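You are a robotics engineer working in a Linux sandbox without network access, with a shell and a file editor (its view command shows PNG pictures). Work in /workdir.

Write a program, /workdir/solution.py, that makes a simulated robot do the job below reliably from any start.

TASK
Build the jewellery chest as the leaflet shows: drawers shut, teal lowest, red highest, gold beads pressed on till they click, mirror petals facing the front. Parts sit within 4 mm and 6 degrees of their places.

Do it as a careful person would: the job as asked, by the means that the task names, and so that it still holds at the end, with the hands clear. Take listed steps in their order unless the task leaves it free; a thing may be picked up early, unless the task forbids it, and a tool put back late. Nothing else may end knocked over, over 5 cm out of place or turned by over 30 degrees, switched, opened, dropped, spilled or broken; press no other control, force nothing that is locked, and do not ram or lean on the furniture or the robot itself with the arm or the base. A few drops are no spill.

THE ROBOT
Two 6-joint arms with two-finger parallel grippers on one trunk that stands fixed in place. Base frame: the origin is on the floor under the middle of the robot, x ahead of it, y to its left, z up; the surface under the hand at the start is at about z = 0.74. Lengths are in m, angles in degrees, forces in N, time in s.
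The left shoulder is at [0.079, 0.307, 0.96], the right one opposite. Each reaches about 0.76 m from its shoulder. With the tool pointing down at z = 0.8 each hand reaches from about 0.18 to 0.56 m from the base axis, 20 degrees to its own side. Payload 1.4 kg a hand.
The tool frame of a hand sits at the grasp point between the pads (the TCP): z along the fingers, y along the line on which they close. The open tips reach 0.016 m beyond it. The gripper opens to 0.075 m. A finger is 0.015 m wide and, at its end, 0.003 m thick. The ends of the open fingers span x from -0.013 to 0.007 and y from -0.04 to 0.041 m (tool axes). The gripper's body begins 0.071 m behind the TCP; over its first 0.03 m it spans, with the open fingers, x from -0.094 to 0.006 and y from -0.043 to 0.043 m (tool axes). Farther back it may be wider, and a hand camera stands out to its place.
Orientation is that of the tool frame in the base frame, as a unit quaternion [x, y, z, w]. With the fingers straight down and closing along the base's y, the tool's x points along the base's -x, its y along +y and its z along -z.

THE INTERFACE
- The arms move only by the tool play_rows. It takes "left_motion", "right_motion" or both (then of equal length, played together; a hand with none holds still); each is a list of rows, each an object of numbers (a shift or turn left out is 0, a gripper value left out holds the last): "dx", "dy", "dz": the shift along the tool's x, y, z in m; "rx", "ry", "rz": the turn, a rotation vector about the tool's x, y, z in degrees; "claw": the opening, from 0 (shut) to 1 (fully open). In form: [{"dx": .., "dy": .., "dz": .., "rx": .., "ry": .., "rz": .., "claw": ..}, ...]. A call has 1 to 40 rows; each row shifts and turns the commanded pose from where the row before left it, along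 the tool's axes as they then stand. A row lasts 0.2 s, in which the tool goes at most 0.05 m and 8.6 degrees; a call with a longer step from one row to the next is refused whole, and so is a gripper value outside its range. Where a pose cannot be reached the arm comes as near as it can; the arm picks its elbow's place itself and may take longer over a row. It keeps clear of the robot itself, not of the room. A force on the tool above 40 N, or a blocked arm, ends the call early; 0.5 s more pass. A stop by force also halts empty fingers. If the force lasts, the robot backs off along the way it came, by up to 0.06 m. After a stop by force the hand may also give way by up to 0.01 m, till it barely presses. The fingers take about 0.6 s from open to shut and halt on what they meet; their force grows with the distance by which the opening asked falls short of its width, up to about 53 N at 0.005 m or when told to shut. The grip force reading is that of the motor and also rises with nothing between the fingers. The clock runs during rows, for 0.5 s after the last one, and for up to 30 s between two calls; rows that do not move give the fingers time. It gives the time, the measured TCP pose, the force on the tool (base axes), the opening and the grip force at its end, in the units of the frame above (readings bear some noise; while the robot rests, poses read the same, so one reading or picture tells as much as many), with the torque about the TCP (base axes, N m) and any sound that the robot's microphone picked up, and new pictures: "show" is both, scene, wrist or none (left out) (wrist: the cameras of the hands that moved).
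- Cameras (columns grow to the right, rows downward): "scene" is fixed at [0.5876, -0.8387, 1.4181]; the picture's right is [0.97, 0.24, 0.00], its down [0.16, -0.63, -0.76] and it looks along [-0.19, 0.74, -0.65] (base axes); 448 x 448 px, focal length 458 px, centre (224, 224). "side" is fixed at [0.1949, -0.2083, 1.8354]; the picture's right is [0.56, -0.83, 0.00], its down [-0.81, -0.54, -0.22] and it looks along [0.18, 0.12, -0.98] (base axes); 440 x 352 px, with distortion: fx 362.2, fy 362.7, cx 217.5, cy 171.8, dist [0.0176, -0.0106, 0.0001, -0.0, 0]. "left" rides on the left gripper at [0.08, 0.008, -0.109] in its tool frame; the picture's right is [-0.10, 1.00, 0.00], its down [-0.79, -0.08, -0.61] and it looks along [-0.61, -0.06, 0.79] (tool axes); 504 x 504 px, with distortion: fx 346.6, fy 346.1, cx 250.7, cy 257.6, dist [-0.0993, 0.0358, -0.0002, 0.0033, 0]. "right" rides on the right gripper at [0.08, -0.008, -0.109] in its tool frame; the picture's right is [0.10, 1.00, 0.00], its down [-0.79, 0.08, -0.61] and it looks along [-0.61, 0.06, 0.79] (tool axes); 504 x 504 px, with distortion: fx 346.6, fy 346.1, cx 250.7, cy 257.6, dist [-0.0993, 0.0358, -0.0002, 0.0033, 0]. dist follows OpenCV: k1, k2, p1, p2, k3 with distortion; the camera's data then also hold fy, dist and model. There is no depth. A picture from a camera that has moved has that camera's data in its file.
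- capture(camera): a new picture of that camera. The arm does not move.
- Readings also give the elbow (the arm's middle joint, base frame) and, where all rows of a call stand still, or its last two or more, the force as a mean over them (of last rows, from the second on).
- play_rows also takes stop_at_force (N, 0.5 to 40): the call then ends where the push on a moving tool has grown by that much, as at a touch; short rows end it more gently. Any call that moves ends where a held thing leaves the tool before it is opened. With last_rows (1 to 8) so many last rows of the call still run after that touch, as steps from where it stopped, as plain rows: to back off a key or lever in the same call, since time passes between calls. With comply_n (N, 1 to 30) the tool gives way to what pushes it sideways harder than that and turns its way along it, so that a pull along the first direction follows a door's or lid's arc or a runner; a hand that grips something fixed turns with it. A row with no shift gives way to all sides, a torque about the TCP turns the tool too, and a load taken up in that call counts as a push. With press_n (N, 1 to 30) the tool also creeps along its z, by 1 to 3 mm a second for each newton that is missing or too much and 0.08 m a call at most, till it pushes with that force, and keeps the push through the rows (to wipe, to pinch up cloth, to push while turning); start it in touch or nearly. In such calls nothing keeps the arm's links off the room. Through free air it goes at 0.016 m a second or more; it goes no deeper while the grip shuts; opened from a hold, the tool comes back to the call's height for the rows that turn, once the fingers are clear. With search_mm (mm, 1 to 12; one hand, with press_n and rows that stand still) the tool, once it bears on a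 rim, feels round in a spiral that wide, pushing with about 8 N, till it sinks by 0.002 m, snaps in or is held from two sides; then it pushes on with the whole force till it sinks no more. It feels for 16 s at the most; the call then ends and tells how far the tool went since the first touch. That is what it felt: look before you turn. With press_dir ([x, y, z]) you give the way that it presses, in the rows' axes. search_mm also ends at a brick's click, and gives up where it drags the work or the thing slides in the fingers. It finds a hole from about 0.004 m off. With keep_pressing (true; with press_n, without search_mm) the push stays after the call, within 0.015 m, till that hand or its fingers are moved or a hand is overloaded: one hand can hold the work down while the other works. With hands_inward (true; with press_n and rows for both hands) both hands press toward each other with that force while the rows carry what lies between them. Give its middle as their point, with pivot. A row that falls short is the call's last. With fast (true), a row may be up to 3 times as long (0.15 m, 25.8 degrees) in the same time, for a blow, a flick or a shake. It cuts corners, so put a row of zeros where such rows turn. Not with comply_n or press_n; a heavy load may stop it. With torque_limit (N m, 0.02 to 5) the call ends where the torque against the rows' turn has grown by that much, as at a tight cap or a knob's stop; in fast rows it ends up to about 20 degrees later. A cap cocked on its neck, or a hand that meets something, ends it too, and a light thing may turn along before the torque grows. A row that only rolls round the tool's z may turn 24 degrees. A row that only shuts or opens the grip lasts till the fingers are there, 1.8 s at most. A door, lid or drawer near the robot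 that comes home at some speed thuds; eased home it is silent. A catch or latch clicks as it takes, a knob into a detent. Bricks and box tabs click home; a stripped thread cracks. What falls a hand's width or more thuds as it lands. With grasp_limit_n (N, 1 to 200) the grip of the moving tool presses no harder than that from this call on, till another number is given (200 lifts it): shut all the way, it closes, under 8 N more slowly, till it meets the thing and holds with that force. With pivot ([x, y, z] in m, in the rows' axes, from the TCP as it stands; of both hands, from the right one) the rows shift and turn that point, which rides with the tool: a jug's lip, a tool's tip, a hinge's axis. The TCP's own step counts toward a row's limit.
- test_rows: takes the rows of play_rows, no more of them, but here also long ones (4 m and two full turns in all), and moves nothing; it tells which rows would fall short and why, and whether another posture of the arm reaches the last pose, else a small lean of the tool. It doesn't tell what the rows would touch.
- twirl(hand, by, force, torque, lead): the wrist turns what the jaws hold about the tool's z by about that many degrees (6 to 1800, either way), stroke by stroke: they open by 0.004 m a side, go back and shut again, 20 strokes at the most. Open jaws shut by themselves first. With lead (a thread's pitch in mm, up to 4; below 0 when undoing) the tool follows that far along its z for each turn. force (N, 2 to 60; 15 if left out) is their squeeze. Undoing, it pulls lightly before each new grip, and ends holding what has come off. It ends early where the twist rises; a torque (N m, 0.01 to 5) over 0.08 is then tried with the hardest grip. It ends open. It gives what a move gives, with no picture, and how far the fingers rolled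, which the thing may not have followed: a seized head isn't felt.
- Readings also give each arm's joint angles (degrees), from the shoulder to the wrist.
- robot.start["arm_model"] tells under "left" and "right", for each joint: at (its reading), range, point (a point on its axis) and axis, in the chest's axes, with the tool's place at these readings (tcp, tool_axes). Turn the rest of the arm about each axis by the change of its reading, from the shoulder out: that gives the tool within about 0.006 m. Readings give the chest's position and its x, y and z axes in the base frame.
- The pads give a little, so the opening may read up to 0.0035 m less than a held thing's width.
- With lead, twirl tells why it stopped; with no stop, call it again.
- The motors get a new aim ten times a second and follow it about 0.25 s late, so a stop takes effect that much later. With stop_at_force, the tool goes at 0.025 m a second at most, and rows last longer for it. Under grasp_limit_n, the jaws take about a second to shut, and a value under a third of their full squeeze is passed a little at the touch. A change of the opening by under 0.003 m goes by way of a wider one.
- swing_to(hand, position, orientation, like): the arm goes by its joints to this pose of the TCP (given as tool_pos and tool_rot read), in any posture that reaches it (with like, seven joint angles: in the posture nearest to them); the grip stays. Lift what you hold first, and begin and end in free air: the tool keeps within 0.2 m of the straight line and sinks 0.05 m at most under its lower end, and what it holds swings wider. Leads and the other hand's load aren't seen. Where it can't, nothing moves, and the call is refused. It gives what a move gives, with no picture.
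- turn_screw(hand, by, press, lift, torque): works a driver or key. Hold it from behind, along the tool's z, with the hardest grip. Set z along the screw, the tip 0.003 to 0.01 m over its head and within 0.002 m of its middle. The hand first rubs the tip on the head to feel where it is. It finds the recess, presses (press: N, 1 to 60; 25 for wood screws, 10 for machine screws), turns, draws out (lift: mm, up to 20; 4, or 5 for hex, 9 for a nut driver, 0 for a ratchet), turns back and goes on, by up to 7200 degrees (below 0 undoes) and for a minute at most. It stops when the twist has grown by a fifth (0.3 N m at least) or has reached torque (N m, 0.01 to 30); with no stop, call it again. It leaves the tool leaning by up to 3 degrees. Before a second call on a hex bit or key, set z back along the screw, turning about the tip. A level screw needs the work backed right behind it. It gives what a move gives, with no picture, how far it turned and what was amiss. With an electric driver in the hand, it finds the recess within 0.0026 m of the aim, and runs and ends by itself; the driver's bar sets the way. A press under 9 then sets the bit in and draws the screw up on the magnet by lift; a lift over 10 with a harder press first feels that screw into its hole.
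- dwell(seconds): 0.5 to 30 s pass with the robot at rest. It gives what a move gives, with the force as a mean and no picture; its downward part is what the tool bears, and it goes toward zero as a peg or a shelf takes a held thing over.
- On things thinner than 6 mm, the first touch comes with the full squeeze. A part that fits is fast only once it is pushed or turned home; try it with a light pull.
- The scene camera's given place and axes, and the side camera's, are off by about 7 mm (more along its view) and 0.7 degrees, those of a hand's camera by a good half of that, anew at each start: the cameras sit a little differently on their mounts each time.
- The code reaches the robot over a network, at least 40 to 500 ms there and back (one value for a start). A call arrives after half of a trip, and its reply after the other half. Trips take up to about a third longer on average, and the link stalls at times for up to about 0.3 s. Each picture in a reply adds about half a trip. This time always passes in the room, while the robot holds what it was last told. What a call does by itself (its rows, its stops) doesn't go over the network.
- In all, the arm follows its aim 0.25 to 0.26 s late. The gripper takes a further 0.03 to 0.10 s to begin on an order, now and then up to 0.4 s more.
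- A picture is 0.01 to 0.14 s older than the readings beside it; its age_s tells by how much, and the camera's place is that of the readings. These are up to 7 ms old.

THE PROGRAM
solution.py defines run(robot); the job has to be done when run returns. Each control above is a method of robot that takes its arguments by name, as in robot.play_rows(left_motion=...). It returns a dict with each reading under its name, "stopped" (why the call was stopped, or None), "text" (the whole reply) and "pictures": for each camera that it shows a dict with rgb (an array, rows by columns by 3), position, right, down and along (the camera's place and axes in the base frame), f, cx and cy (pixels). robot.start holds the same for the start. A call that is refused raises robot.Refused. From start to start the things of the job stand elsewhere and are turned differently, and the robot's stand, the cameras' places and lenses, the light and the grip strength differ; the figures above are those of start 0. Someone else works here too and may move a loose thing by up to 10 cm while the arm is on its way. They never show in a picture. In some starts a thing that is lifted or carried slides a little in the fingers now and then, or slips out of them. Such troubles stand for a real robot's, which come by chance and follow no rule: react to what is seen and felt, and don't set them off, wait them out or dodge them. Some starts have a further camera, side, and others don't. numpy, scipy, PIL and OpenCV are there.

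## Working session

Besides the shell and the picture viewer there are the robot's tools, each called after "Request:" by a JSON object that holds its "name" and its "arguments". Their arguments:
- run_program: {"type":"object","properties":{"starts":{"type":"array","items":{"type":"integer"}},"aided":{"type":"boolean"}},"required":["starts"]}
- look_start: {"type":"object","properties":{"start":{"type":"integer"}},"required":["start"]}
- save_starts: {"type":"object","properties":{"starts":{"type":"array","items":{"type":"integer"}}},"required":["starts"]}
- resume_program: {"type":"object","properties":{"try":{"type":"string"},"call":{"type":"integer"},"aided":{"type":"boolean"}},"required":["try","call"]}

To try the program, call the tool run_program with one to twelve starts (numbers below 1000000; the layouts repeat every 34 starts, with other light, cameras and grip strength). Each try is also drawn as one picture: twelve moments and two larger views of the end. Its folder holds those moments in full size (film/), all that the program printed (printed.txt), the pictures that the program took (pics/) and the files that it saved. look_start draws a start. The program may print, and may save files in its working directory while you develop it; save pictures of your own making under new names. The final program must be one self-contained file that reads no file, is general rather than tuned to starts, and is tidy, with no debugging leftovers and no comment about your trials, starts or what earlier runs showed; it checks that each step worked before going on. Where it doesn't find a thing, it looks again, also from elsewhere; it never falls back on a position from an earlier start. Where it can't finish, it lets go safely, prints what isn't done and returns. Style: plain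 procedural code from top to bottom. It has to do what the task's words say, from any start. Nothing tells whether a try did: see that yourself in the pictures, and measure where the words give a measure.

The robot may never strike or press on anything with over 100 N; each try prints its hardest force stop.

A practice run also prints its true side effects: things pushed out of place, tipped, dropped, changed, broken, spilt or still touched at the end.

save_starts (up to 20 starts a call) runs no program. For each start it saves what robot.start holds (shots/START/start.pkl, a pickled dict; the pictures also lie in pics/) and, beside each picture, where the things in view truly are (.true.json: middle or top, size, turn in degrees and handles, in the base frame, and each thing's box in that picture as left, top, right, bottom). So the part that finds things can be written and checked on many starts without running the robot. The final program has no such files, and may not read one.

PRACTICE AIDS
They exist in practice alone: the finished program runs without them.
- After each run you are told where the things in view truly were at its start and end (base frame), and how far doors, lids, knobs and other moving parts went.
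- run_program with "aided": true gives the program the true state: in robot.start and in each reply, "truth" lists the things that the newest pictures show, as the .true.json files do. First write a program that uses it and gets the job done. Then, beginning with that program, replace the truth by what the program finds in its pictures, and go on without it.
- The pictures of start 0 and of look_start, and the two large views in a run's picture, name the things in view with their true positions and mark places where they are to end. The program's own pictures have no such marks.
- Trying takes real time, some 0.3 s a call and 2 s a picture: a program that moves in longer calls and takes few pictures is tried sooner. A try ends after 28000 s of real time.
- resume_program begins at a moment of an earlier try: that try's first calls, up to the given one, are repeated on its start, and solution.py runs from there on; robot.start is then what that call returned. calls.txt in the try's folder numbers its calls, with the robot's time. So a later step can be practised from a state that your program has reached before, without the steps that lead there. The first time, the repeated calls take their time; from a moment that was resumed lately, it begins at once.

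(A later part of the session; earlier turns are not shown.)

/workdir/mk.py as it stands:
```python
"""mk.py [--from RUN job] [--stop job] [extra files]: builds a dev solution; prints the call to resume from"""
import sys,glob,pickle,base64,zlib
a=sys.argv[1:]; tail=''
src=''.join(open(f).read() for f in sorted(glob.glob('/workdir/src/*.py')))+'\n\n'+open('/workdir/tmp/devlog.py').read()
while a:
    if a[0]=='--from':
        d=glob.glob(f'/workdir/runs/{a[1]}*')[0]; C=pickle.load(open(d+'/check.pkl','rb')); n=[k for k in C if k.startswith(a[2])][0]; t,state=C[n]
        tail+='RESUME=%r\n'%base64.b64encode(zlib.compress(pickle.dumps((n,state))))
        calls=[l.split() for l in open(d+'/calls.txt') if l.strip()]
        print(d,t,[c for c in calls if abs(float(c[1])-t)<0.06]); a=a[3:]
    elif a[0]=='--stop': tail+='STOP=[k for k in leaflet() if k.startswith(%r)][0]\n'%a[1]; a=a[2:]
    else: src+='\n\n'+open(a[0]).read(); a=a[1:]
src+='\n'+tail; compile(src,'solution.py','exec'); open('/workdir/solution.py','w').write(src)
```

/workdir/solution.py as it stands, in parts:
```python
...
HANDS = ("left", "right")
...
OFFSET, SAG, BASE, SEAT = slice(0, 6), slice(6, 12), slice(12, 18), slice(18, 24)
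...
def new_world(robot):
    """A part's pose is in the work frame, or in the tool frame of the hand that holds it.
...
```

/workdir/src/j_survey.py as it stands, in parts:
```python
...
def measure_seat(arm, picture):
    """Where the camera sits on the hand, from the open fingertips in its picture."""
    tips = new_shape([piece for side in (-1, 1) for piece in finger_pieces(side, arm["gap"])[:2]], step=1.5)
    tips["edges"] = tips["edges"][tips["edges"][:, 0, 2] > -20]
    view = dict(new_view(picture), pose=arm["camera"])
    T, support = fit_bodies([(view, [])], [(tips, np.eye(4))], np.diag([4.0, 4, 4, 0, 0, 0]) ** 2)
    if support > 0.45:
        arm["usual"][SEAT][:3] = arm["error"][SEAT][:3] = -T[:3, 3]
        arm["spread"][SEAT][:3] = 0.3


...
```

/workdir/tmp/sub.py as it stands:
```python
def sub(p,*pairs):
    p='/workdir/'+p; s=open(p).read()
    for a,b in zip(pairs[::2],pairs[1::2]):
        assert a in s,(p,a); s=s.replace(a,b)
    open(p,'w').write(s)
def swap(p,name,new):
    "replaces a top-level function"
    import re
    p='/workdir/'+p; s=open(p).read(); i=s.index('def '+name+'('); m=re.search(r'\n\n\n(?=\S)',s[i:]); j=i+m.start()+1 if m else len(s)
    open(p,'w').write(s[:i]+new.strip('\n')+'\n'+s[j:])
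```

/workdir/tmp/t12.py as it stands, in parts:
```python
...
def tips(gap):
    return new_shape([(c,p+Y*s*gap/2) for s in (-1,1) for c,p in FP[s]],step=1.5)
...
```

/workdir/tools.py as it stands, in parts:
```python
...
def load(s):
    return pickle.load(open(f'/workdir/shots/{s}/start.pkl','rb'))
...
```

Request:
{"name": "run_program", "arguments": {"starts": [0,2,9,3]}}

```text
start 0: the program ran to its end; ended at 0 s after 0 calls; force stops 0; side effects: none; picture: runs/027_start0/film.png
truly, at the start (base frame, m): chest side panel middle [0.53, -0.018, 0.816], turned 0.0 degrees; chest side panel middle [0.53, 0.04, 0.816], turned 0.0 degrees; chest back panel middle [0.53, 0.101, 0.816], turned 0.0 degrees; marble chest top middle [0.409, 0.253, 0.759], turned -28.0 degrees; teal chest drawer middle [0.403, -0.315, 0.765], turned -90.0 degrees; purple chest drawer middle [0.533, -0.315, 0.765], turned -90.0 degrees; red chest drawer middle [0.533, -0.445, 0.765], turned -90.0 degrees; tall crest petal middle [0.391, -0.016, 0.791], turned 0.0 degrees; short crest petal middle [0.39, 0.042, 0.779], turned 0.0 degrees; short crest petal middle [0.39, 0.1, 0.779], turned 0.0 degrees; gold drawer bead middle [0.395, -0.415, 0.755], turned -90.0 degrees; gold drawer bead middle [0.389, -0.456, 0.755], turned -72.0 degrees; gold drawer bead middle [0.395, -0.515, 0.755], turned -90.0 degrees; grey project board middle [0.455, -0.15, 0.753], turned -90.0 degrees; marble chest plinth middle [0.503, -0.15, 0.759], turned -90.0 degrees
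truly, at the end (base frame, m): chest side panel middle [0.53, -0.018, 0.816], turned 0.0 degrees; chest side panel middle [0.53, 0.04, 0.816], turned 0.0 degrees; chest back panel middle [0.53, 0.101, 0.816], turned 0.0 degrees; marble chest top middle [0.409, 0.253, 0.759], turned -28.0 degrees; teal chest drawer middle [0.403, -0.315, 0.765], turned -90.0 degrees; purple chest drawer middle [0.533, -0.315, 0.765], turned -90.0 degrees; red chest drawer middle [0.533, -0.445, 0.765], turned -90.0 degrees; tall crest petal middle [0.391, -0.016, 0.791], turned 0.0 degrees; short crest petal middle [0.39, 0.042, 0.779], turned 0.0 degrees; short crest petal middle [0.39, 0.1, 0.779], turned 0.0 degrees; gold drawer bead middle [0.395, -0.415, 0.755], turned -90.0 degrees; gold drawer bead middle [0.389, -0.456, 0.755], turned -72.0 degrees; gold drawer bead middle [0.395, -0.515, 0.755], turned -90.0 degrees; grey project board middle [0.455, -0.15, 0.753], turned -90.0 degrees; marble chest plinth middle [0.503, -0.15, 0.759], turned -90.0 degrees
Traceback (most recent call last):
  File "solution.py", line 1678, in run
    else: _run(robot)
          ~~~~^^^^^^^
  File "solution.py", line 1562, in run
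    if not survey(world):
           ~~~~~~^^^^^^^
  File "solution.py", line 1085, in survey
    measure_seat(world["arms"][hand], world["robot"].start["pictures"][hand])
    ~~~~~~~~~~~~^^^^^^^^^^^^^^^^^^^^^^^^^^^^^^^^^^^^^^^^^^^^^^^^^^^^^^^^^^^^^
  File "solution.py", line 1076, in measure_seat
    T, support = fit_bodies([(view, [])], [(tips, np.eye(4))], np.diag([4.0, 4, 4, 0, 0, 0]) ** 2)
                 ~~~~~~~~~~^^^^^^^^^^^^^^^^^^^^^^^^^^^^^^^^^^^^^^^^^^^^^^^^^^^^^^^^^^^^^^^^^^^^^^^
  File "solution.py", line 1614, in fit_bodies
    r=_fit(sights,bodies,doubt); kind=lambda sh:([k for k,s in SHAPES.items() if s is sh]+['?'])[0]
  File "solution.py", line 947, in fit_bodies
    A = evidence(T, near)[0]
        ~~~~~~~~^^^^^^^^^
  File "solution.py", line 941, in evidence
    found = [edge_evidence(view, *body, T[:3, 3], screens + moved[:i] + moved[i + 1:], steps)
             ~~~~~~~~~~~~~^^^^^^^^^^^^^^^^^^^^^^^^^^^^^^^^^^^^^^^^^^^^^^^^^^^^^^^^^^^^^^^^^^^
  File "solution.py", line 887, in edge_evidence
    points, edges, facing, colours = points[use], edges[use], facing[use], shape["edge colours"][use]
                                                                           ~~~~~~~~~~~~~~~~~~~~~^^^^^
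IndexError: boolean index did not match indexed array along axis 0; size of axis is 416 but size of corresponding boolean axis is 256

start 2: the program ran to its end; ended at 0 s after 0 calls; force stops 0; side effects: none; picture: runs/027_start2/film.png
truly, at the start (base frame, m): chest side panel middle [0.53, 0.031, 0.816], turned 0.0 degrees; chest side panel middle [0.53, 0.089, 0.816], turned 0.0 degrees; chest back panel middle [0.53, 0.151, 0.816], turned 0.0 degrees; marble chest top middle [0.501, 0.281, 0.759], turned -125.0 degrees; teal chest drawer middle [0.403, -0.265, 0.765], turned -90.0 degrees; purple chest drawer middle [0.533, -0.265, 0.765], turned -90.0 degrees; red chest drawer middle [0.533, -0.395, 0.765], turned -90.0 degrees; tall crest petal middle [0.391, 0.034, 0.791], turned 0.0 degrees; short crest petal middle [0.39, 0.092, 0.779], turned 0.0 degrees; short crest petal middle [0.39, 0.15, 0.779], turned 0.0 degrees; gold drawer bead middle [0.395, -0.365, 0.755], turned -90.0 degrees; gold drawer bead middle [0.395, -0.415, 0.755], turned -90.0 degrees; gold drawer bead middle [0.38, -0.446, 0.755], turned 0.0 degrees; grey project board middle [0.455, -0.1, 0.753], turned -90.0 degrees; marble chest plinth middle [0.503, -0.1, 0.759], turned -90.0 degrees
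truly, at the end (base frame, m): chest side panel middle [0.53, 0.031, 0.816], turned 0.0 degrees; chest side panel middle [0.53, 0.089, 0.816], turned 0.0 degrees; chest back panel middle [0.53, 0.151, 0.816], turned 0.0 degrees; marble chest top middle [0.501, 0.281, 0.759], turned -125.0 degrees; teal chest drawer middle [0.403, -0.265, 0.765], turned -90.0 degrees; purple chest drawer middle [0.533, -0.265, 0.765], turned -90.0 degrees; red chest drawer middle [0.533, -0.395, 0.765], turned -90.0 degrees; tall crest petal middle [0.391, 0.034, 0.791], turned 0.0 degrees; short crest petal middle [0.39, 0.092, 0.779], turned 0.0 degrees; short crest petal middle [0.39, 0.15, 0.779], turned 0.0 degrees; gold drawer bead middle [0.395, -0.365, 0.755], turned -90.0 degrees; gold drawer bead middle [0.395, -0.415, 0.755], turned -90.0 degrees; gold drawer bead middle [0.38, -0.446, 0.755], turned 0.0 degrees; grey project board middle [0.455, -0.1, 0.753], turned -90.0 degrees; marble chest plinth middle [0.503, -0.1, 0.759], turned -90.0 degrees
Traceback (most recent call last):
  File "solution.py", line 1678, in run
    else: _run(robot)
          ~~~~^^^^^^^
  File "solution.py", line 1562, in run
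    if not survey(world):
           ~~~~~~^^^^^^^
  File "solution.py", line 1085, in survey
    measure_seat(world["arms"][hand], world["robot"].start["pictures"][hand])
    ~~~~~~~~~~~~^^^^^^^^^^^^^^^^^^^^^^^^^^^^^^^^^^^^^^^^^^^^^^^^^^^^^^^^^^^^^
  File "solution.py", line 1076, in measure_seat
    T, support = fit_bodies([(view, [])], [(tips, np.eye(4))], np.diag([4.0, 4, 4, 0, 0, 0]) ** 2)
                 ~~~~~~~~~~^^^^^^^^^^^^^^^^^^^^^^^^^^^^^^^^^^^^^^^^^^^^^^^^^^^^^^^^^^^^^^^^^^^^^^^
  File "solution.py", line 1614, in fit_bodies
    r=_fit(sights,bodies,doubt); kind=lambda sh:([k for k,s in SHAPES.items() if s is sh]+['?'])[0]
  File "solution.py", line 947, in fit_bodies
    A = evidence(T, near)[0]
        ~~~~~~~~^^^^^^^^^
  File "solution.py", line 941, in evidence
    found = [edge_evidence(view, *body, T[:3, 3], screens + moved[:i] + moved[i + 1:], steps)
             ~~~~~~~~~~~~~^^^^^^^^^^^^^^^^^^^^^^^^^^^^^^^^^^^^^^^^^^^^^^^^^^^^^^^^^^^^^^^^^^^
  File "solution.py", line 887, in edge_evidence
    points, edges, facing, colours = points[use], edges[use], facing[use], shape["edge colours"][use]
                                                                           ~~~~~~~~~~~~~~~~~~~~~^^^^^
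IndexError: boolean index did not match indexed array along axis 0; size of axis is 416 but size of corresponding boolean axis is 256

start 9: the program ran to its end; ended at 0 s after 0 calls; force stops 0; side effects: none; picture: runs/027_start9/film.png
truly, at the start (base frame, m): chest side panel middle [0.53, -0.019, 0.816], turned 0.0 degrees; chest side panel middle [0.53, 0.039, 0.816], turned 0.0 degrees; chest back panel middle [0.53, 0.101, 0.816], turned 0.0 degrees; marble chest top middle [0.495, 0.278, 0.758], turned 98.0 degrees; teal chest drawer middle [0.403, -0.315, 0.765], turned -90.0 degrees; purple chest drawer middle [0.533, -0.315, 0.765], turned -90.0 degrees; red chest drawer middle [0.533, -0.445, 0.765], turned -90.0 degrees; tall crest petal middle [0.391, -0.016, 0.791], turned 0.0 degrees; short crest petal middle [0.39, 0.042, 0.779], turned 0.0 degrees; short crest petal middle [0.39, 0.1, 0.779], turned 0.0 degrees; gold drawer bead middle [0.395, -0.415, 0.755], turned -90.0 degrees; gold drawer bead middle [0.395, -0.465, 0.755], turned -90.0 degrees; gold drawer bead middle [0.395, -0.515, 0.755], turned -90.0 degrees; grey project board middle [0.455, -0.15, 0.753], turned -90.0 degrees; marble chest plinth middle [0.503, -0.15, 0.759], turned -90.0 degrees
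truly, at the end (base frame, m): chest side panel middle [0.53, -0.019, 0.816], turned 0.0 degrees; chest side panel middle [0.53, 0.039, 0.816], turned 0.0 degrees; chest back panel middle [0.53, 0.101, 0.816], turned 0.0 degrees; marble chest top middle [0.495, 0.278, 0.758], turned 98.0 degrees; teal chest drawer middle [0.403, -0.315, 0.765], turned -90.0 degrees; purple chest drawer middle [0.533, -0.315, 0.765], turned -90.0 degrees; red chest drawer middle [0.533, -0.445, 0.765], turned -90.0 degrees; tall crest petal middle [0.391, -0.016, 0.791], turned 0.0 degrees; short crest petal middle [0.39, 0.042, 0.779], turned 0.0 degrees; short crest petal middle [0.39, 0.1, 0.779], turned 0.0 degrees; gold drawer bead middle [0.395, -0.415, 0.755], turned -90.0 degrees; gold drawer bead middle [0.395, -0.465, 0.755], turned -90.0 degrees; gold drawer bead middle [0.395, -0.515, 0.755], turned -90.0 degrees; grey project board middle [0.455, -0.15, 0.753], turned -90.0 degrees; marble chest plinth middle [0.503, -0.15, 0.759], turned -90.0 degrees
Traceback (most recent call last):
  File "solution.py", line 1678, in run
    else: _run(robot)
          ~~~~^^^^^^^
  File "solution.py", line 1562, in run
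    if not survey(world):
           ~~~~~~^^^^^^^
  File "solution.py", line 1085, in survey
    measure_seat(world["arms"][hand], world["robot"].start["pictures"][hand])
    ~~~~~~~~~~~~^^^^^^^^^^^^^^^^^^^^^^^^^^^^^^^^^^^^^^^^^^^^^^^^^^^^^^^^^^^^^
  File "solution.py", line 1076, in measure_seat
    T, support = fit_bodies([(view, [])], [(tips, np.eye(4))], np.diag([4.0, 4, 4, 0, 0, 0]) ** 2)
                 ~~~~~~~~~~^^^^^^^^^^^^^^^^^^^^^^^^^^^^^^^^^^^^^^^^^^^^^^^^^^^^^^^^^^^^^^^^^^^^^^^
  File "solution.py", line 1614, in fit_bodies
    r=_fit(sights,bodies,doubt); kind=lambda sh:([k for k,s in SHAPES.items() if s is sh]+['?'])[0]
  File "solution.py", line 947, in fit_bodies
    A = evidence(T, near)[0]
        ~~~~~~~~^^^^^^^^^
  File "solution.py", line 941, in evidence
    found = [edge_evidence(view, *body, T[:3, 3], screens + moved[:i] + moved[i + 1:], steps)
             ~~~~~~~~~~~~~^^^^^^^^^^^^^^^^^^^^^^^^^^^^^^^^^^^^^^^^^^^^^^^^^^^^^^^^^^^^^^^^^^^
  File "solution.py", line 887, in edge_evidence
    points, edges, facing, colours = points[use], edges[use], facing[use], shape["edge colours"][use]
                                                                           ~~~~~~~~~~~~~~~~~~~~~^^^^^
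IndexError: boolean index did not match indexed array along axis 0; size of axis is 416 but size of corresponding boolean axis is 256

start 3: the program ran to its end; ended at 0 s after 0 calls; force stops 0; side effects: none; picture: runs/027_start3/film.png
truly, at the start (base frame, m): chest side panel middle [0.53, 0.031, 0.816], turned 0.0 degrees; chest side panel middle [0.53, 0.089, 0.816], turned 0.0 degrees; chest back panel middle [0.53, 0.151, 0.816], turned 0.0 degrees; marble chest top middle [0.567, 0.28, 0.759], turned 142.0 degrees; teal chest drawer middle [0.403, -0.265, 0.765], turned -90.0 degrees; purple chest drawer middle [0.533, -0.265, 0.765], turned -90.0 degrees; red chest drawer middle [0.533, -0.395, 0.765], turned -90.0 degrees; tall crest petal middle [0.391, 0.034, 0.791], turned 0.0 degrees; short crest petal middle [0.39, 0.092, 0.779], turned 0.0 degrees; short crest petal middle [0.39, 0.15, 0.779], turned 0.0 degrees; gold drawer bead middle [0.385, -0.357, 0.755], turned 89.0 degrees; gold drawer bead middle [0.395, -0.415, 0.755], turned -90.0 degrees; gold drawer bead middle [0.395, -0.465, 0.755], turned -90.0 degrees; grey project board middle [0.455, -0.1, 0.753], turned -90.0 degrees; marble chest plinth middle [0.503, -0.1, 0.759], turned -90.0 degrees; chest leaflet middle [0.747, -0.142, 0.873], turned -87.0 degrees
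truly, at the end (base frame, m): chest side panel middle [0.53, 0.031, 0.816], turned 0.0 degrees; chest side panel middle [0.53, 0.089, 0.816], turned 0.0 degrees; chest back panel middle [0.53, 0.151, 0.816], turned 0.0 degrees; marble chest top middle [0.567, 0.28, 0.759], turned 142.0 degrees; teal chest drawer middle [0.403, -0.265, 0.765], turned -90.0 degrees; purple chest drawer middle [0.533, -0.265, 0.765], turned -90.0 degrees; red chest drawer middle [0.533, -0.395, 0.765], turned -90.0 degrees; tall crest petal middle [0.391, 0.034, 0.791], turned 0.0 degrees; short crest petal middle [0.39, 0.092, 0.779], turned 0.0 degrees; short crest petal middle [0.39, 0.15, 0.779], turned 0.0 degrees; gold drawer bead middle [0.385, -0.357, 0.755], turned 89.0 degrees; gold drawer bead middle [0.395, -0.415, 0.755], turned -90.0 degrees; gold drawer bead middle [0.395, -0.465, 0.755], turned -90.0 degrees; grey project board middle [0.455, -0.1, 0.753], turned -90.0 degrees; marble chest plinth middle [0.503, -0.1, 0.759], turned -90.0 degrees; chest leaflet middle [0.747, -0.142, 0.873], turned -87.0 degrees
Traceback (most recent call last):
  File "solution.py", line 1678, in run
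    else: _run(robot)
          ~~~~^^^^^^^
  File "solution.py", line 1562, in run
    if not survey(world):
           ~~~~~~^^^^^^^
  File "solution.py", line 1085, in survey
    measure_seat(world["arms"][hand], world["robot"].start["pictures"][hand])
    ~~~~~~~~~~~~^^^^^^^^^^^^^^^^^^^^^^^^^^^^^^^^^^^^^^^^^^^^^^^^^^^^^^^^^^^^^
  File "solution.py", line 1076, in measure_seat
    T, support = fit_bodies([(view, [])], [(tips, np.eye(4))], np.diag([4.0, 4, 4, 0, 0, 0]) ** 2)
                 ~~~~~~~~~~^^^^^^^^^^^^^^^^^^^^^^^^^^^^^^^^^^^^^^^^^^^^^^^^^^^^^^^^^^^^^^^^^^^^^^^
  File "solution.py", line 1614, in fit_bodies
    r=_fit(sights,bodies,doubt); kind=lambda sh:([k for k,s in SHAPES.items() if s is sh]+['?'])[0]
  File "solution.py", line 947, in fit_bodies
    A = evidence(T, near)[0]
        ~~~~~~~~^^^^^^^^^
  File "solution.py", line 941, in evidence
    found = [edge_evidence(view, *body, T[:3, 3], screens + moved[:i] + moved[i + 1:], steps)
             ~~~~~~~~~~~~~^^^^^^^^^^^^^^^^^^^^^^^^^^^^^^^^^^^^^^^^^^^^^^^^^^^^^^^^^^^^^^^^^^^
  File "solution.py", line 887, in edge_evidence
    points, edges, facing, colours = points[use], edges[use], facing[use], shape["edge colours"][use]
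                                                                           ~~~~~~~~~~~~~~~~~~~~~^^^^^
IndexError: boolean index did not match indexed array along axis 0; size of axis is 416 but size of corresponding boolean axis is 256
```

```bash
cd /workdir && cat > tmp/e1.py <<'E'
exec(open('/workdir/tmp/sub.py').read())
sub('src/j_survey.py','''    tips["edges"] = tips["edges"][tips["edges"][:, 0, 2] > -20]
''','''    tips.update({key: tips[key][tips["edges"][:, 0, 2] > -20] for key in ("edges", "edge colours")})
''')
E
python tmp/e1.py && cat dev.py && cat > tmp/smoke.py <<'E'
exec(open('/workdir/dev.py').read())
class R: start=load(0)
w=new_world(R)
for h in HANDS: measure_seat(w['arms'][h],R.start['pictures'][h]); print(w['arms'][h]['error'][SEAT])
E
python tmp/smoke.py && python mk.py; python -m pyflakes solution.py 2>/dev/null | head
```

```text
import sys,glob; sys.path.insert(0,'/workdir')
from tools import *
for _f in sorted(glob.glob('/workdir/src/*.py')): exec(compile(open(_f).read(),_f,'exec'),globals())
np.set_printoptions(suppress=True,precision=2,linewidth=200)
def rect(view,origin,u,v,nu,nv,res=.25,tick=10):
    "image with rows along -v, columns along u; nu=(min,max)"
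    U,V=np.meshgrid(np.arange(nu[0],nu[1],res),np.arange(nv[1],nv[0],-res))
    P=np.array(origin,float)+U[...,None]*np.array(u)+V[...,None]*np.array(v)
    q=pixels_of(view,P).astype(np.float32)
    im=cv2.remap(view['rgb'],q[...,0],q[...,1],cv2.INTER_CUBIC)
    im=(255*(im/255.)**.75).astype(np.uint8)
    for a in range(int(np.ceil(nu[0]/tick))*tick,int(nu[1]),tick):
        c=int(round((a-nu[0])/res)); cv2.putText(im,str(a),(c-8,12),0,.35,(255,0,0))
        for b in range(int(np.ceil(nv[0]/tick))*tick,int(nv[1]),tick):
            r=int(round((nv[1]-b)/res)); cv2.drawMarker(im,(c,r),(255,0,0),cv2.MARKER_CROSS,4)
    for b in range(int(np.ceil(nv[0]/tick))*tick,int(nv[1]),tick): cv2.putText(im,str(b),(0,int(round((nv[1]-b)/res))+4),0,.35,(255,0,0))
    return im
def views(run):
    V=pickle.load(open(glob.glob(f'/workdir/runs/{run}*/views.pkl')[0],'rb'))
    for v in V: v['log']=np.log(cv2.GaussianBlur(v['rgb'].astype(np.float32),(0,0),.7)+12)
    return V
def overlay(view,bodies,screens=(),k=2,crop=None,colour=(255,0,0),gamma=.7):
    im=up((255*(view['rgb']/255.)**gamma).astype(np.uint8),k)
    for i,(sh,T) in enumerate(bodies):
        px=edge_evidence(view,sh,T,T[:3,3],list(screens)+list(bodies[:i])+list(bodies[i+1:]),np.zeros(1))[3]
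        for p in (px+.5)*k-.5: cv2.circle(im,(int(p[0]*8),int(p[1]*8)),6,colour,-1,cv2.LINE_AA,3)
    return im if crop is None else im[crop[1]*k:crop[3]*k,crop[0]*k:crop[2]*k]

def revive(v):
    "world and view of a saved look"
    st=pickle.loads(pickle.dumps(v['state'])); w=dict(st); w['parts']={n:dict(p,shape=SHAPES[p['kind']]) for n,p in st['parts'].items()}
    v=dict(v); a=w['arms'][v['camera']]; v['hand']=hand_bodies(tool_at(a),a['gap'])[:3]; add_tones(w,v,v['ground']); return w,v
def shown(v,k=1,crop=None,model=False):
    "saved view with its fits drawn"
    w,v=revive(v); im=up((255*(v['rgb']/255.)**.7).astype(np.uint8),k)
    F=[(v['pose'],[(p['kind'],pose_of(w,n)) for n,p in w['parts'].items() if p['known']])] if model else v.get('fits',[])
    for (T,bodies),col in zip(F,[(255,0,0),(0,255,0),(0,80,255),(255,255,0)]*3):
        u=dict(v,pose=T); B=[(SHAPES[n],P) for n,P in bodies]
        for i,(sh,P) in enumerate(B):
            px=edge_evidence(u,sh,P,P[:3,3],B[:i]+B[i+1:]+v['hand'],np.zeros(1))[3]
            for p in (px+.5)*k-.5: cv2.circle(im,(int(p[0]*8),int(p[1]*8)),5,col,-1,cv2.LINE_AA,3)
    return im if crop is None else im[int(crop[1]*k):int(crop[3]*k),int(crop[0]*k):int(crop[2]*k)]
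[-1.72  2.89  1.3   0.    0.    0.  ]
[-2.55 -2.18 -3.63  0.    0.    0.  ]
```

Request:
{"name": "run_program", "arguments": {"starts": [0,2,9,3]}}

```text
start 0: the program ran to its end; ended at 908 s after 425 calls; force stops 0; side effects: none; picture: runs/028_start0/film.png
truly, at the start (base frame, m): chest side panel middle [0.53, -0.018, 0.816], turned 0.0 degrees; chest side panel middle [0.53, 0.04, 0.816], turned 0.0 degrees; chest back panel middle [0.53, 0.101, 0.816], turned 0.0 degrees; marble chest top middle [0.409, 0.253, 0.759], turned -28.0 degrees; teal chest drawer middle [0.403, -0.315, 0.765], turned -90.0 degrees; purple chest drawer middle [0.533, -0.315, 0.765], turned -90.0 degrees; red chest drawer middle [0.533, -0.445, 0.765], turned -90.0 degrees; tall crest petal middle [0.391, -0.016, 0.791], turned 0.0 degrees; short crest petal middle [0.39, 0.042, 0.779], turned 0.0 degrees; short crest petal middle [0.39, 0.1, 0.779], turned 0.0 degrees; gold drawer bead middle [0.395, -0.415, 0.755], turned -90.0 degrees; gold drawer bead middle [0.389, -0.456, 0.755], turned -72.0 degrees; gold drawer bead middle [0.395, -0.515, 0.755], turned -90.0 degrees; grey project board middle [0.455, -0.15, 0.753], turned -90.0 degrees; marble chest plinth middle [0.503, -0.15, 0.759], turned -90.0 degrees
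truly, at the end (base frame, m): chest side panel middle [0.506, -0.11, 0.82], turned 0.0 degrees; chest side panel middle [0.506, -0.19, 0.82], turned 180.0 degrees; chest back panel middle [0.541, -0.15, 0.82], turned 90.0 degrees; marble chest top middle [0.507, -0.15, 0.889], turned -90.0 degrees; teal chest drawer middle [0.495, -0.15, 0.787], turned -90.0 degrees; purple chest drawer middle [0.495, -0.15, 0.823], turned -90.0 degrees; red chest drawer middle [0.495, -0.149, 0.859], turned -90.0 degrees; tall crest petal middle [0.391, -0.016, 0.791], turned 0.0 degrees; short crest petal middle [0.39, 0.042, 0.779], turned 0.0 degrees; short crest petal middle [0.39, 0.1, 0.779], turned 0.0 degrees; gold drawer bead middle [0.395, -0.415, 0.755], turned -90.0 degrees; gold drawer bead middle [0.389, -0.456, 0.755], turned -72.0 degrees; gold drawer bead middle [0.395, -0.515, 0.755], turned -90.0 degrees
Not done: red drawer

start 2: the program ran to its end; ended at 235 s after 109 calls; force stops 0; side effects: none; picture: runs/028_start2/film.png
truly, at the start (base frame, m): chest side panel middle [0.53, 0.031, 0.816], turned 0.0 degrees; chest side panel middle [0.53, 0.089, 0.816], turned 0.0 degrees; chest back panel middle [0.53, 0.151, 0.816], turned 0.0 degrees; marble chest top middle [0.501, 0.281, 0.759], turned -125.0 degrees; teal chest drawer middle [0.403, -0.265, 0.765], turned -90.0 degrees; purple chest drawer middle [0.533, -0.265, 0.765], turned -90.0 degrees; red chest drawer middle [0.533, -0.395, 0.765], turned -90.0 degrees; tall crest petal middle [0.391, 0.034, 0.791], turned 0.0 degrees; short crest petal middle [0.39, 0.092, 0.779], turned 0.0 degrees; short crest petal middle [0.39, 0.15, 0.779], turned 0.0 degrees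; gold drawer bead middle [0.395, -0.365, 0.755], turned -90.0 degrees; gold drawer bead middle [0.395, -0.415, 0.755], turned -90.0 degrees; gold drawer bead middle [0.38, -0.446, 0.755], turned 0.0 degrees; grey project board middle [0.455, -0.1, 0.753], turned -90.0 degrees; marble chest plinth middle [0.503, -0.1, 0.759], turned -90.0 degrees
truly, at the end (base frame, m): chest side panel middle [0.505, -0.06, 0.82], turned 0.0 degrees; chest side panel middle [0.506, -0.14, 0.82], turned 180.0 degrees; chest back panel middle [0.53, 0.156, 0.816], turned 0.0 degrees; marble chest top middle [0.501, 0.281, 0.759], turned -124.0 degrees; teal chest drawer middle [0.403, -0.265, 0.765], turned -90.0 degrees; purple chest drawer middle [0.533, -0.265, 0.765], turned -90.0 degrees; red chest drawer middle [0.533, -0.395, 0.765], turned -90.0 degrees; tall crest petal middle [0.391, 0.034, 0.791], turned 0.0 degrees; short crest petal middle [0.39, 0.092, 0.779], turned 0.0 degrees; short crest petal middle [0.39, 0.15, 0.779], turned 0.0 degrees; gold drawer bead middle [0.395, -0.365, 0.755], turned -90.0 degrees; gold drawer bead middle [0.395, -0.415, 0.755], turned -90.0 degrees; gold drawer bead middle [0.38, -0.446, 0.755], turned 0.0 degrees
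Not done: back panel

start 9: the program ran to its end; ended at 548 s after 210 calls; force stops 0; side effects: chest top is still touched; picture: runs/028_start9/film.png
truly, at the start (base frame, m): chest side panel middle [0.53, -0.019, 0.816], turned 0.0 degrees; chest side panel middle [0.53, 0.039, 0.816], turned 0.0 degrees; chest back panel middle [0.53, 0.101, 0.816], turned 0.0 degrees; marble chest top middle [0.495, 0.278, 0.758], turned 98.0 degrees; teal chest drawer middle [0.403, -0.315, 0.765], turned -90.0 degrees; purple chest drawer middle [0.533, -0.315, 0.765], turned -90.0 degrees; red chest drawer middle [0.533, -0.445, 0.765], turned -90.0 degrees; tall crest petal middle [0.391, -0.016, 0.791], turned 0.0 degrees; short crest petal middle [0.39, 0.042, 0.779], turned 0.0 degrees; short crest petal middle [0.39, 0.1, 0.779], turned 0.0 degrees; gold drawer bead middle [0.395, -0.415, 0.755], turned -90.0 degrees; gold drawer bead middle [0.395, -0.465, 0.755], turned -90.0 degrees; gold drawer bead middle [0.395, -0.515, 0.755], turned -90.0 degrees; grey project board middle [0.455, -0.15, 0.753], turned -90.0 degrees; marble chest plinth middle [0.503, -0.15, 0.759], turned -90.0 degrees
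truly, at the end (base frame, m): chest side panel middle [0.505, -0.11, 0.82], turned -1.0 degrees; chest side panel middle [0.505, -0.19, 0.82], turned 180.0 degrees; chest back panel middle [0.54, -0.15, 0.82], turned -90.0 degrees; marble chest top middle [0.298, 0.406, 1.096], turned -161.0 degrees; teal chest drawer middle [0.403, -0.315, 0.765], turned -90.0 degrees; purple chest drawer middle [0.533, -0.315, 0.765], turned -90.0 degrees; red chest drawer middle [0.533, -0.445, 0.765], turned -90.0 degrees; tall crest petal middle [0.391, -0.016, 0.791], turned 0.0 degrees; short crest petal middle [0.39, 0.042, 0.779], turned 0.0 degrees; short crest petal middle [0.39, 0.1, 0.779], turned 0.0 degrees; gold drawer bead middle [0.395, -0.415, 0.755], turned -90.0 degrees; gold drawer bead middle [0.395, -0.465, 0.755], turned -90.0 degrees; gold drawer bead middle [0.395, -0.515, 0.755], turned -90.0 degrees
Not done: top

start 3: the program ran to its end; ended at 248 s after 116 calls; force stops 0; side effects: none; picture: runs/028_start3/film.png
truly, at the start (base frame, m): chest side panel middle [0.53, 0.031, 0.816], turned 0.0 degrees; chest side panel middle [0.53, 0.089, 0.816], turned 0.0 degrees; chest back panel middle [0.53, 0.151, 0.816], turned 0.0 degrees; marble chest top middle [0.567, 0.28, 0.759], turned 142.0 degrees; teal chest drawer middle [0.403, -0.265, 0.765], turned -90.0 degrees; purple chest drawer middle [0.533, -0.265, 0.765], turned -90.0 degrees; red chest drawer middle [0.533, -0.395, 0.765], turned -90.0 degrees; tall crest petal middle [0.391, 0.034, 0.791], turned 0.0 degrees; short crest petal middle [0.39, 0.092, 0.779], turned 0.0 degrees; short crest petal middle [0.39, 0.15, 0.779], turned 0.0 degrees; gold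 drawer bead middle [0.385, -0.357, 0.755], turned 89.0 degrees; gold drawer bead middle [0.395, -0.415, 0.755], turned -90.0 degrees; gold drawer bead middle [0.395, -0.465, 0.755], turned -90.0 degrees; grey project board middle [0.455, -0.1, 0.753], turned -90.0 degrees; marble chest plinth middle [0.503, -0.1, 0.759], turned -90.0 degrees; chest leaflet middle [0.747, -0.142, 0.873], turned -87.0 degrees
truly, at the end (base frame, m): chest side panel middle [0.505, -0.059, 0.82], turned 0.0 degrees; chest side panel middle [0.505, -0.139, 0.82], turned -180.0 degrees; chest back panel middle [0.53, 0.151, 0.816], turned 0.0 degrees; marble chest top middle [0.567, 0.28, 0.759], turned 142.0 degrees; teal chest drawer middle [0.403, -0.265, 0.765], turned -90.0 degrees; purple chest drawer middle [0.533, -0.265, 0.765], turned -90.0 degrees; red chest drawer middle [0.533, -0.395, 0.765], turned -90.0 degrees; tall crest petal middle [0.391, 0.034, 0.791], turned 0.0 degrees; short crest petal middle [0.39, 0.092, 0.779], turned 0.0 degrees; short crest petal middle [0.39, 0.15, 0.779], turned 0.0 degrees; gold drawer bead middle [0.385, -0.357, 0.755], turned 89.0 degrees; gold drawer bead middle [0.395, -0.415, 0.755], turned -90.0 degrees; gold drawer bead middle [0.395, -0.465, 0.755], turned -90.0 degrees
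Not done: second side panel
```

```bash
cd /workdir; ./lg 028_start0 "===== red" 80; echo; echo ----2; ./lg 028_start2 "===== back" 40; echo ---3; ./lg 028_start3 "===== second side" 70
```

```text
770 ===== red drawer
770 plan red drawer 0.6s [('right', -20, 0, 23, 0.6, 0.0, -0.8, 6)]
770 > pick red drawer
 786 look#55 r  [-0.7 -0.2 -0.7 -0.1 0.1 -0.3]
 786 fit 55 red [0.7 0.2 0.3 0 0.8 -0.4] 0.81
  791 claw right 0.00 -> 4.60
793 > put red drawer T[-36.5 0 94 0 0 0]
 804 > take_aim red drawer T[-36.5 0 94 0 0 0]
  809 look#56 l  [1.2 1.5 0.4 0 0 0.1]
  809 look#57 r  [-1.1 0.3 -0.2 -0.1 0 0.2]
  809 fit 57 plinth [-0.4 -0.4 0.1 0 0 -0.2] 0.92
  809 fit 56 plinth [2.5 0 0.1 0 0.2 -0.4] 0.61
  809 fit 57 56 red [0.1 0.7 0.9 0.1 -0.5 -0.2] 0.63
  809 fit 57 56 red [-1.9 1 2.2 0.6 2.4 0.1] 0.61
 818 > peck red drawer T[-36.5 0 94 0 0 0] arr
  820 stroke r [7.6 0.5 0.7 0.2 0.1 0.1]  tip [7.6 0.7 0.6]
  820 pecked [-58.9 0.6 0.7 0.2 0.1 0.1]
 820 shove 43.94
 821   push [5.8 0.9 2 0 -0.2 -0.1] lead [3.7 1.2 -1.2 0.4 -0.2 0.5] F [-1.8, -0.5, -0.6]
 822   push [9.5 -0.9 -0.3 -0.2 0.1 0.3] lead [5.8 2.5 0.2 0.6 -0.4 0.1] F [-1.5, -0.9, 0.5]
 822   push [11.5 -1 -0.2 -0.1 0.3 0.1] lead [3.4 0.7 -1.7 0 0.3 0.2] F [-3.4, -0.6, 0.1]
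 823   push [17.3 -1 -0.1 -0.2 0.4 0] lead [3.5 1 -1.9 0.1 0.2 0.2] F [-1.4, 0.2, -0.1]
 824   push [21.6 -0.4 -0.2 -0.2 0.3 0] lead [4.1 0.8 -1.8 0.2 0.1 0.2] F [-1.1, -0.2, -0.1]
 825   push [23.5 0 -0.2 -0.3 0.3 0] lead [5.3 0.6 -1.8 0.4 0 0.2] F [-0.7, 0.3, -0.3]
 825   push [28.9 -0.5 -0.4 -0.3 0.3 0] lead [5 1 -1.7 0.4 -0.1 0.2] F [-0.3, 0.9, 0.9]
 826   push [32.9 -0.5 0 0 0.3 -0.2] lead [5.2 1.1 -2 0.2 -0.3 0.4] F [-3.2, -1.1, 0.6]
 827   push [34.9 0.1 -0.2 0 0.2 0.2] lead [6.2 0.8 -1.8 0.3 -0.3 0.1] F [-1.8, 0.2, 0.5]
 828   push [40.3 0.1 0 0.1 0.1 0.3] lead [4.8 0.7 -2 0.2 -0.3 -0.1] F [-0.6, 0.7, 0.5]
 828   push [45 0.1 -0.3 0 0 0.2] lead [4.5 0.7 -1.8 0.3 -0.2 -0.1] F [-4.3, -0.7, 1.2]
  831 claw right 26.60 -> 26.60
833 > seat red drawer T[-36.5 0 94 0 0 0]
 833 look#58 r  [0.5 -0.2 -0.3 0.1 0.1 -0.2]
 833 fit 58 plinth [0.9 -0.3 0.2 -0.1 0.1 -0.1] 0.83
 833 fit 58 red [1.9 -0.7 -1.1 -0.1 -0.6 -0.4] 0.78
 833 inspect True [-13.4 0.2 -0.3 0.1 -0.6 -0.2]
 833 > press red drawer
  849 look#59 l UNPLACED None
  852 shove 21.36
  853   push [4.8 0.1 -0.2 -0.2 0.1 -0.2] lead [2 0 -3.1 1 0.3 -0.1] F [-0.5, 1.0, -0.1]
  854   push [9.6 -0.3 0.8 -0.3 0 -0.1] lead [2 0.4 -4.1 1.2 0.3 0] F [-0.1, 1.9, -0.1]
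  855   push [14.2 0 1.5 -0.3 -0.1 0] lead [2.3 0.3 -5.2 1.2 0.4 -0.1] F [-1.1, 1.7, 0.6]
  856   push [18 0.5 -0.3 0 0 -0.1] lead [2.9 -0.1 -4 1.1 0.4 0] F [-1.6, 4.9, 1.3]
  856   push [21.8 -0.7 0.9 -0.2 -0.2 -0.1] lead [3 1 -5.2 1.3 0.6 0] F [-1.7, 1.5, 0.4]
 858 look#60 l UNPLACED None
 858 fit 60 plinth [2 -0.8 0.1 0 0.1 0.1] 0.93
 858 fit 60 red [-1.6 0.2 0.9 -0.6 -0.7 -0.3] 0.77
 858 inspect True [-2.6 0.3 0.6 -0.5 -1.3 -0.5]
 858 > press red drawer
  864 look#61 l UNPLACED None
  866 shove 10.56
  866   push [5.9 0.7 -0.9 -0.1 0 0.1] lead [1 -0.7 -2.4 0.9 0.3 -0.3] F [-1.0, 1.5, 0.8]
  867   push [10.4 -0.3 0.6 -0.2 0 0.1] lead [2.5 0.1 -3.6 1.1 0.3 -0.3] F [-3.0, 3.7, 1.6]
  868   push [13.5 -1.7 3 -0.6 -0.4 0.2] lead [3.8 1.7 -6.4 1.5 0.7 -0.4] F [-3.4, 4.0, 2.9]
 870 look#62 l UNPLACED None
 870 fit 62 plinth [2.8 -0.8 -0.1 0 0.2 -0.1] 0.95
 870 fit 62 red [-2 0.4 0.1 0.5 -1.1 0.4] 0.86
 870 inspect True [-3 0.7 0.7 0 -2.4 -0.1]
 870 > press red drawer
  874 look#63 l UNPLACED None
  880 shove 10.99
  881   push [5.2 0.3 -0.7 0.2 0 0.2] lead [1.7 -0.3 -2.5 0.7 0.3 -0.4] F [-0.5, 0.4, -0.3]
  882   push [10.4 -0.8 0.3 -0.1 -0.1 0.1] lead [1.8 0.7 -3.4 0.8 0.4 -0.3] F [-1.4, 2.0, 1.4]
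  882   push [13.4 -1.5 2.4 -0.2 -0.3 0.1] lead [4 1.8 -5.6 1 0.6 -0.4] F [-3.0, 2.6, 1.7]
 884 look#64 l UNPLACED None
 884 fit 64 plinth [2.5 -1.2 -0.3 0 0.2 0] 0.99
 884 fit 64 red [-1.8 0.3 0.1 0.1 -0.2 -0.1] 0.88
 884 inspect True [-2.8 1 0.8 0.1 -2.6 -0.2]
 884 > press red drawer
  889 look#65 l UNPLACED None
  893 shove 10.77
  894   push [5.2 0.6 -0.3 0.1 0.1 0.1] lead [1.7 -0.6 -3 0.8 0.2 -0.3] F [-1.2, 1.0, 0.9]
  894   push [10.2 0.2 0.6 0 0 -0.1] lead [2 -0.4 -3.8 0.8 0.3 -0.1] F [-1.1, 2.8, 0.7]
  895   push [13 -0.4 2.8 -0.1 -0.2 0] lead [4.2 0.2 -6.3 0.9 0.5 -0.2] F [-2.6, 1.8, 1.5]
897 < seat False cpu 8.3
897 plan red drawer 0.5s None

----2
189 ===== back panel
189 plan back panel 2.1s [('left', 0, 4, 122, 0.0, -0.9, -0.5, 29)]
189 > pick back panel
 204 look#19 l  [1.6 3.3 -0.7 -0.2 -0.2 0.2]
 204 fit 19 back [-0.2 0.4 0.3 -0.2 0 -0.1] 0.93
  209 claw left 0.00 -> 0.00
   212 claw left 51.00 -> 51.00
 214 < grip False 
214 < pick False 
214 plan back panel 1.1s [('left', 0, -4, 122, 0.0, 0.9, -0.5, 29)]
214 > pick back panel
 217 look#20 l  [1.1 2.5 -0.8 -0.2 0.1 0.2]
 217 fit 20 back [-0.5 2.3 -0.3 -0.6 0.5 -0.3] 0.77
  225 claw left 0.00 -> 0.00
   228 claw left 51.00 -> 50.60
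 230 < grip False 
230 < pick False 
---3
106 ===== second side panel
106 plan second side panel 0.6s [('left', -24, 0, 95, 0.7, 0.0, -0.7, 5), ('right', 24, 0, 95, -1.0, 0.0, -0.3, 5)]
106 > pick second side panel
 122 look#15 l  [-0.5 -2.3 -0.8 0.1 0 0]
 122 fit 15 side [0 0.7 0 0.3 -0.1 -0.5] 0.84
  128 claw left 0.00 -> 4.20
130 > hand_over second side panel
 142 look#16 r UNPLACED None
 142 fit 16 side [0.5 1.4 0.6 0.2 -0.1 -0.7] 0.82
  149 claw right 0.00 -> 4.30
  151 claw left 26.20 -> 26.40
159 > put second side panel T[1.5 -44 22 0 0 180]
 168 > take_aim second side panel T[1.5 -44 22 0 0 180]
  173 look#17 l  [2 2.2 -0.4 -0.3 0.1 0.1]
  173 look#18 r UNPLACED None
  173 fit 18 plinth [1.5 -0.6 1.1 0 -0.1 -0.4] 0.96
  173 fit 17 plinth [0.5 0.3 -0.1 -0.1 0.1 -0.2] 0.82
  173 fit 18 17 side [1.8 1.1 -2.2 0.4 0.3 0] 0.86
 176 > peck second side panel T[1.5 -44 22 0 0 180] arr
  178 stroke r [0.7 0.9 -6.3 -0.2 -0.4 0]  tip [1.5 0.6 -6.1]
  178 pecked [1.4 0.6 8.9 -0.2 -0.4 0]
 178 shove 9.92
 179   push [-0.1 -0.9 -0.6 0.1 -0.4 -0.7] lead [-3.2 -0.3 -9.1 0 0.8 0.4] F [-4.9, -0.3, 5.1]
 180   push [0 -1.6 -1 0 -1.2 -0.6] lead [-3.5 0.6 -13.2 0 1.8 0.5] F [-7.2, -1.5, 5.8]
 180   push [-0.1 -1.3 -1.2 0.1 -1.3 -0.6] lead [-3.5 0.9 -14.5 -0.1 2.3 0.8] F [-6.1, -1.7, 5.7]
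  183 claw right 26.30 -> 26.00
185 > seat second side panel T[1.5 -44 22 0 0 180]
 185 look#19 l  [1.4 1.2 0.3 0 0.1 0.1]
 185 fit 19 plinth [0.9 0.4 -0.1 -0.1 0.1 -0.3] 0.86
 185 fit 19 side [-0.2 0 -3.8 -0.5 0.3 -0.1] 0.32
 185 look#20 r UNPLACED None
 185 fit 20 plinth [2.1 -0.5 0.4 0 -0.1 0.3] 0.88
 185 fit 20 side [-0.1 1.6 2.2 -2.2 0.1 0.4] 0.74
 185 inspect True [3.6 0.6 11.7 -2.7 -1.7 -0.1]
185 < seat False 
185 plan second side panel 0.4s [('right', 0, 0, 95, -0.3, 0.0, -1.0, 5)]
185 > pick second side panel
 202 look#21 r  [-1.3 2.6 0 0 0 0.3]
 202 fit 21 side [0.8 0 0 0.3 0.1 -1.3] 0.61
  209 claw right 0.00 -> 4.40
211 > put second side panel T[1.5 -44 22 0 0 180]
 214 > take_aim second side panel T[1.5 -44 22 0 0 180]
  219 look#22 l  [1.4 1.8 -0.4 0.1 -0.1 0]
  219 look#23 r  [-0.3 0 -0.2 0 0 0]
  219 fit 23 plinth [0.5 0.1 0 0 0 -0.1] 0.23
  219 fit 22 plinth [0.8 0.1 0 0 0 0.3] 0.53
  219 fit 23 22 side [-4.7 0.8 -4.3 0.5 1.5 -0.7] 0.68
 224 > peck second side panel T[1.5 -44 22 0 0 180] arr
  226 stroke r [1 -0.4 4.4 0.1 -0.8 0.1]  tip [2.6 -0.2 4.4]
  231 stroke r [-1.2 0.8 -9.5 0.1 -0.3 0]  tip [-0.6 1 -9.5]
  231 pecked [-0.8 0.9 5.5 0.1 -0.3 0]
 231 shove 6.50
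 232   push [-0.9 0.3 -0.3 -0.1 -0.6 -0.1] lead [-0.5 0 -11.4 -0.3 0.9 -0.2] F [2.0, -0.1, 7.7]
 233   push [-0.8 -0.1 -0.7 -0.1 -0.6 0] lead [-0.4 0.2 -15.4 -0.3 1.2 -0.2] F [1.2, -0.1, 7.9]
 233   push [-0.9 0.4 -0.8 -0.1 -0.6 0] lead [-0.1 -0.3 -16.7 -0.2 1.4 -0.2] F [0.9, 0.3, 7.8]
  236 claw right 26.40 -> 26.20
238 > seat second side panel T[1.5 -44 22 0 0 180]
 238 look#24 l  [0.5 1.4 -0.1 0 0 0.1]
 238 fit 24 plinth [0 0.8 -0.2 -0.1 0 -0.2] 0.87
 238 fit 24 side [1 0.1 -1.2 -0.3 1.3 0.3] 0.80
 238 look#25 r  [0.1 0.5 0.2 0 0 0]
 238 fit 25 plinth [0.2 0.3 0.1 0 0 -0.2] 0.93
 238 fit 25 side [0.2 0.1 -3.1 0 0 -0.1] 0.84
 238 inspect True [-0.6 0.6 3.6 0.1 -1.3 -0.1]
238 < seat False 
```

```bash
cd /workdir && ./lg 028_start9 "===== top" 120
```

```text
438 ===== top
438 plan top 1.2s [('left', 18, 1, 28, 0.0, -0.0, -1.0, 18), ('right', -19, -44, 6, -0.9, 0.5, 0.0, 11), ('left', -37, 0, 6, 1.0, 
438 > pick top
 457 look#29 l  [1.1 0.1 -0.2 -0.1 0.1 -0.1]
 457 fit 29 top [0.4 0.9 0.3 -0.3 0.1 -4.5] 0.60
  462 claw left 0.00 -> 17.00
465 > hand_over top
 485 look#30 r  [1.5 -0.7 1.3 0.1 0.2 0]
 485 fit 30 top [-0.5 4.1 1.8 -0.7 -1.4 4.7] 0.68
  493 claw right 0.00 -> 17.70
   496 claw right 37.00 -> 36.30
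 498 < grip False 
498 < hand_over False 
498 plan top 0.9s [('left', 18, -3, 28, 0.0, -0.1, -1.0, 16), ('right', -19, -44, 6, -0.9, 0.5, 0.0, 11), ('left', -37, 0, 6, 1.0,
498 > hand_over top
 526 look#31 r  [-0.9 0.1 1 -0.3 -0.2 0]
 526 fit 31 top [2.4 1.5 0.7 -1.1 -1.5 0.7] 0.88
  531 claw right 0.00 -> 17.60
   534 claw right 37.00 -> 36.40
 536 < grip False 
536 < hand_over False 
```

```bash
cd /workdir && cat tmp/t21.py; python tmp/t21.py 028_start3 17 18 19 20 22 23 24 25
```

```text
exec(open('/workdir/dev.py').read())
V=views(sys.argv[1])
save(grid([shown(V[int(i)],1) for i in sys.argv[2:]],3 if len(sys.argv)>6 else 2,sys.argv[2:]),'a.png')
```

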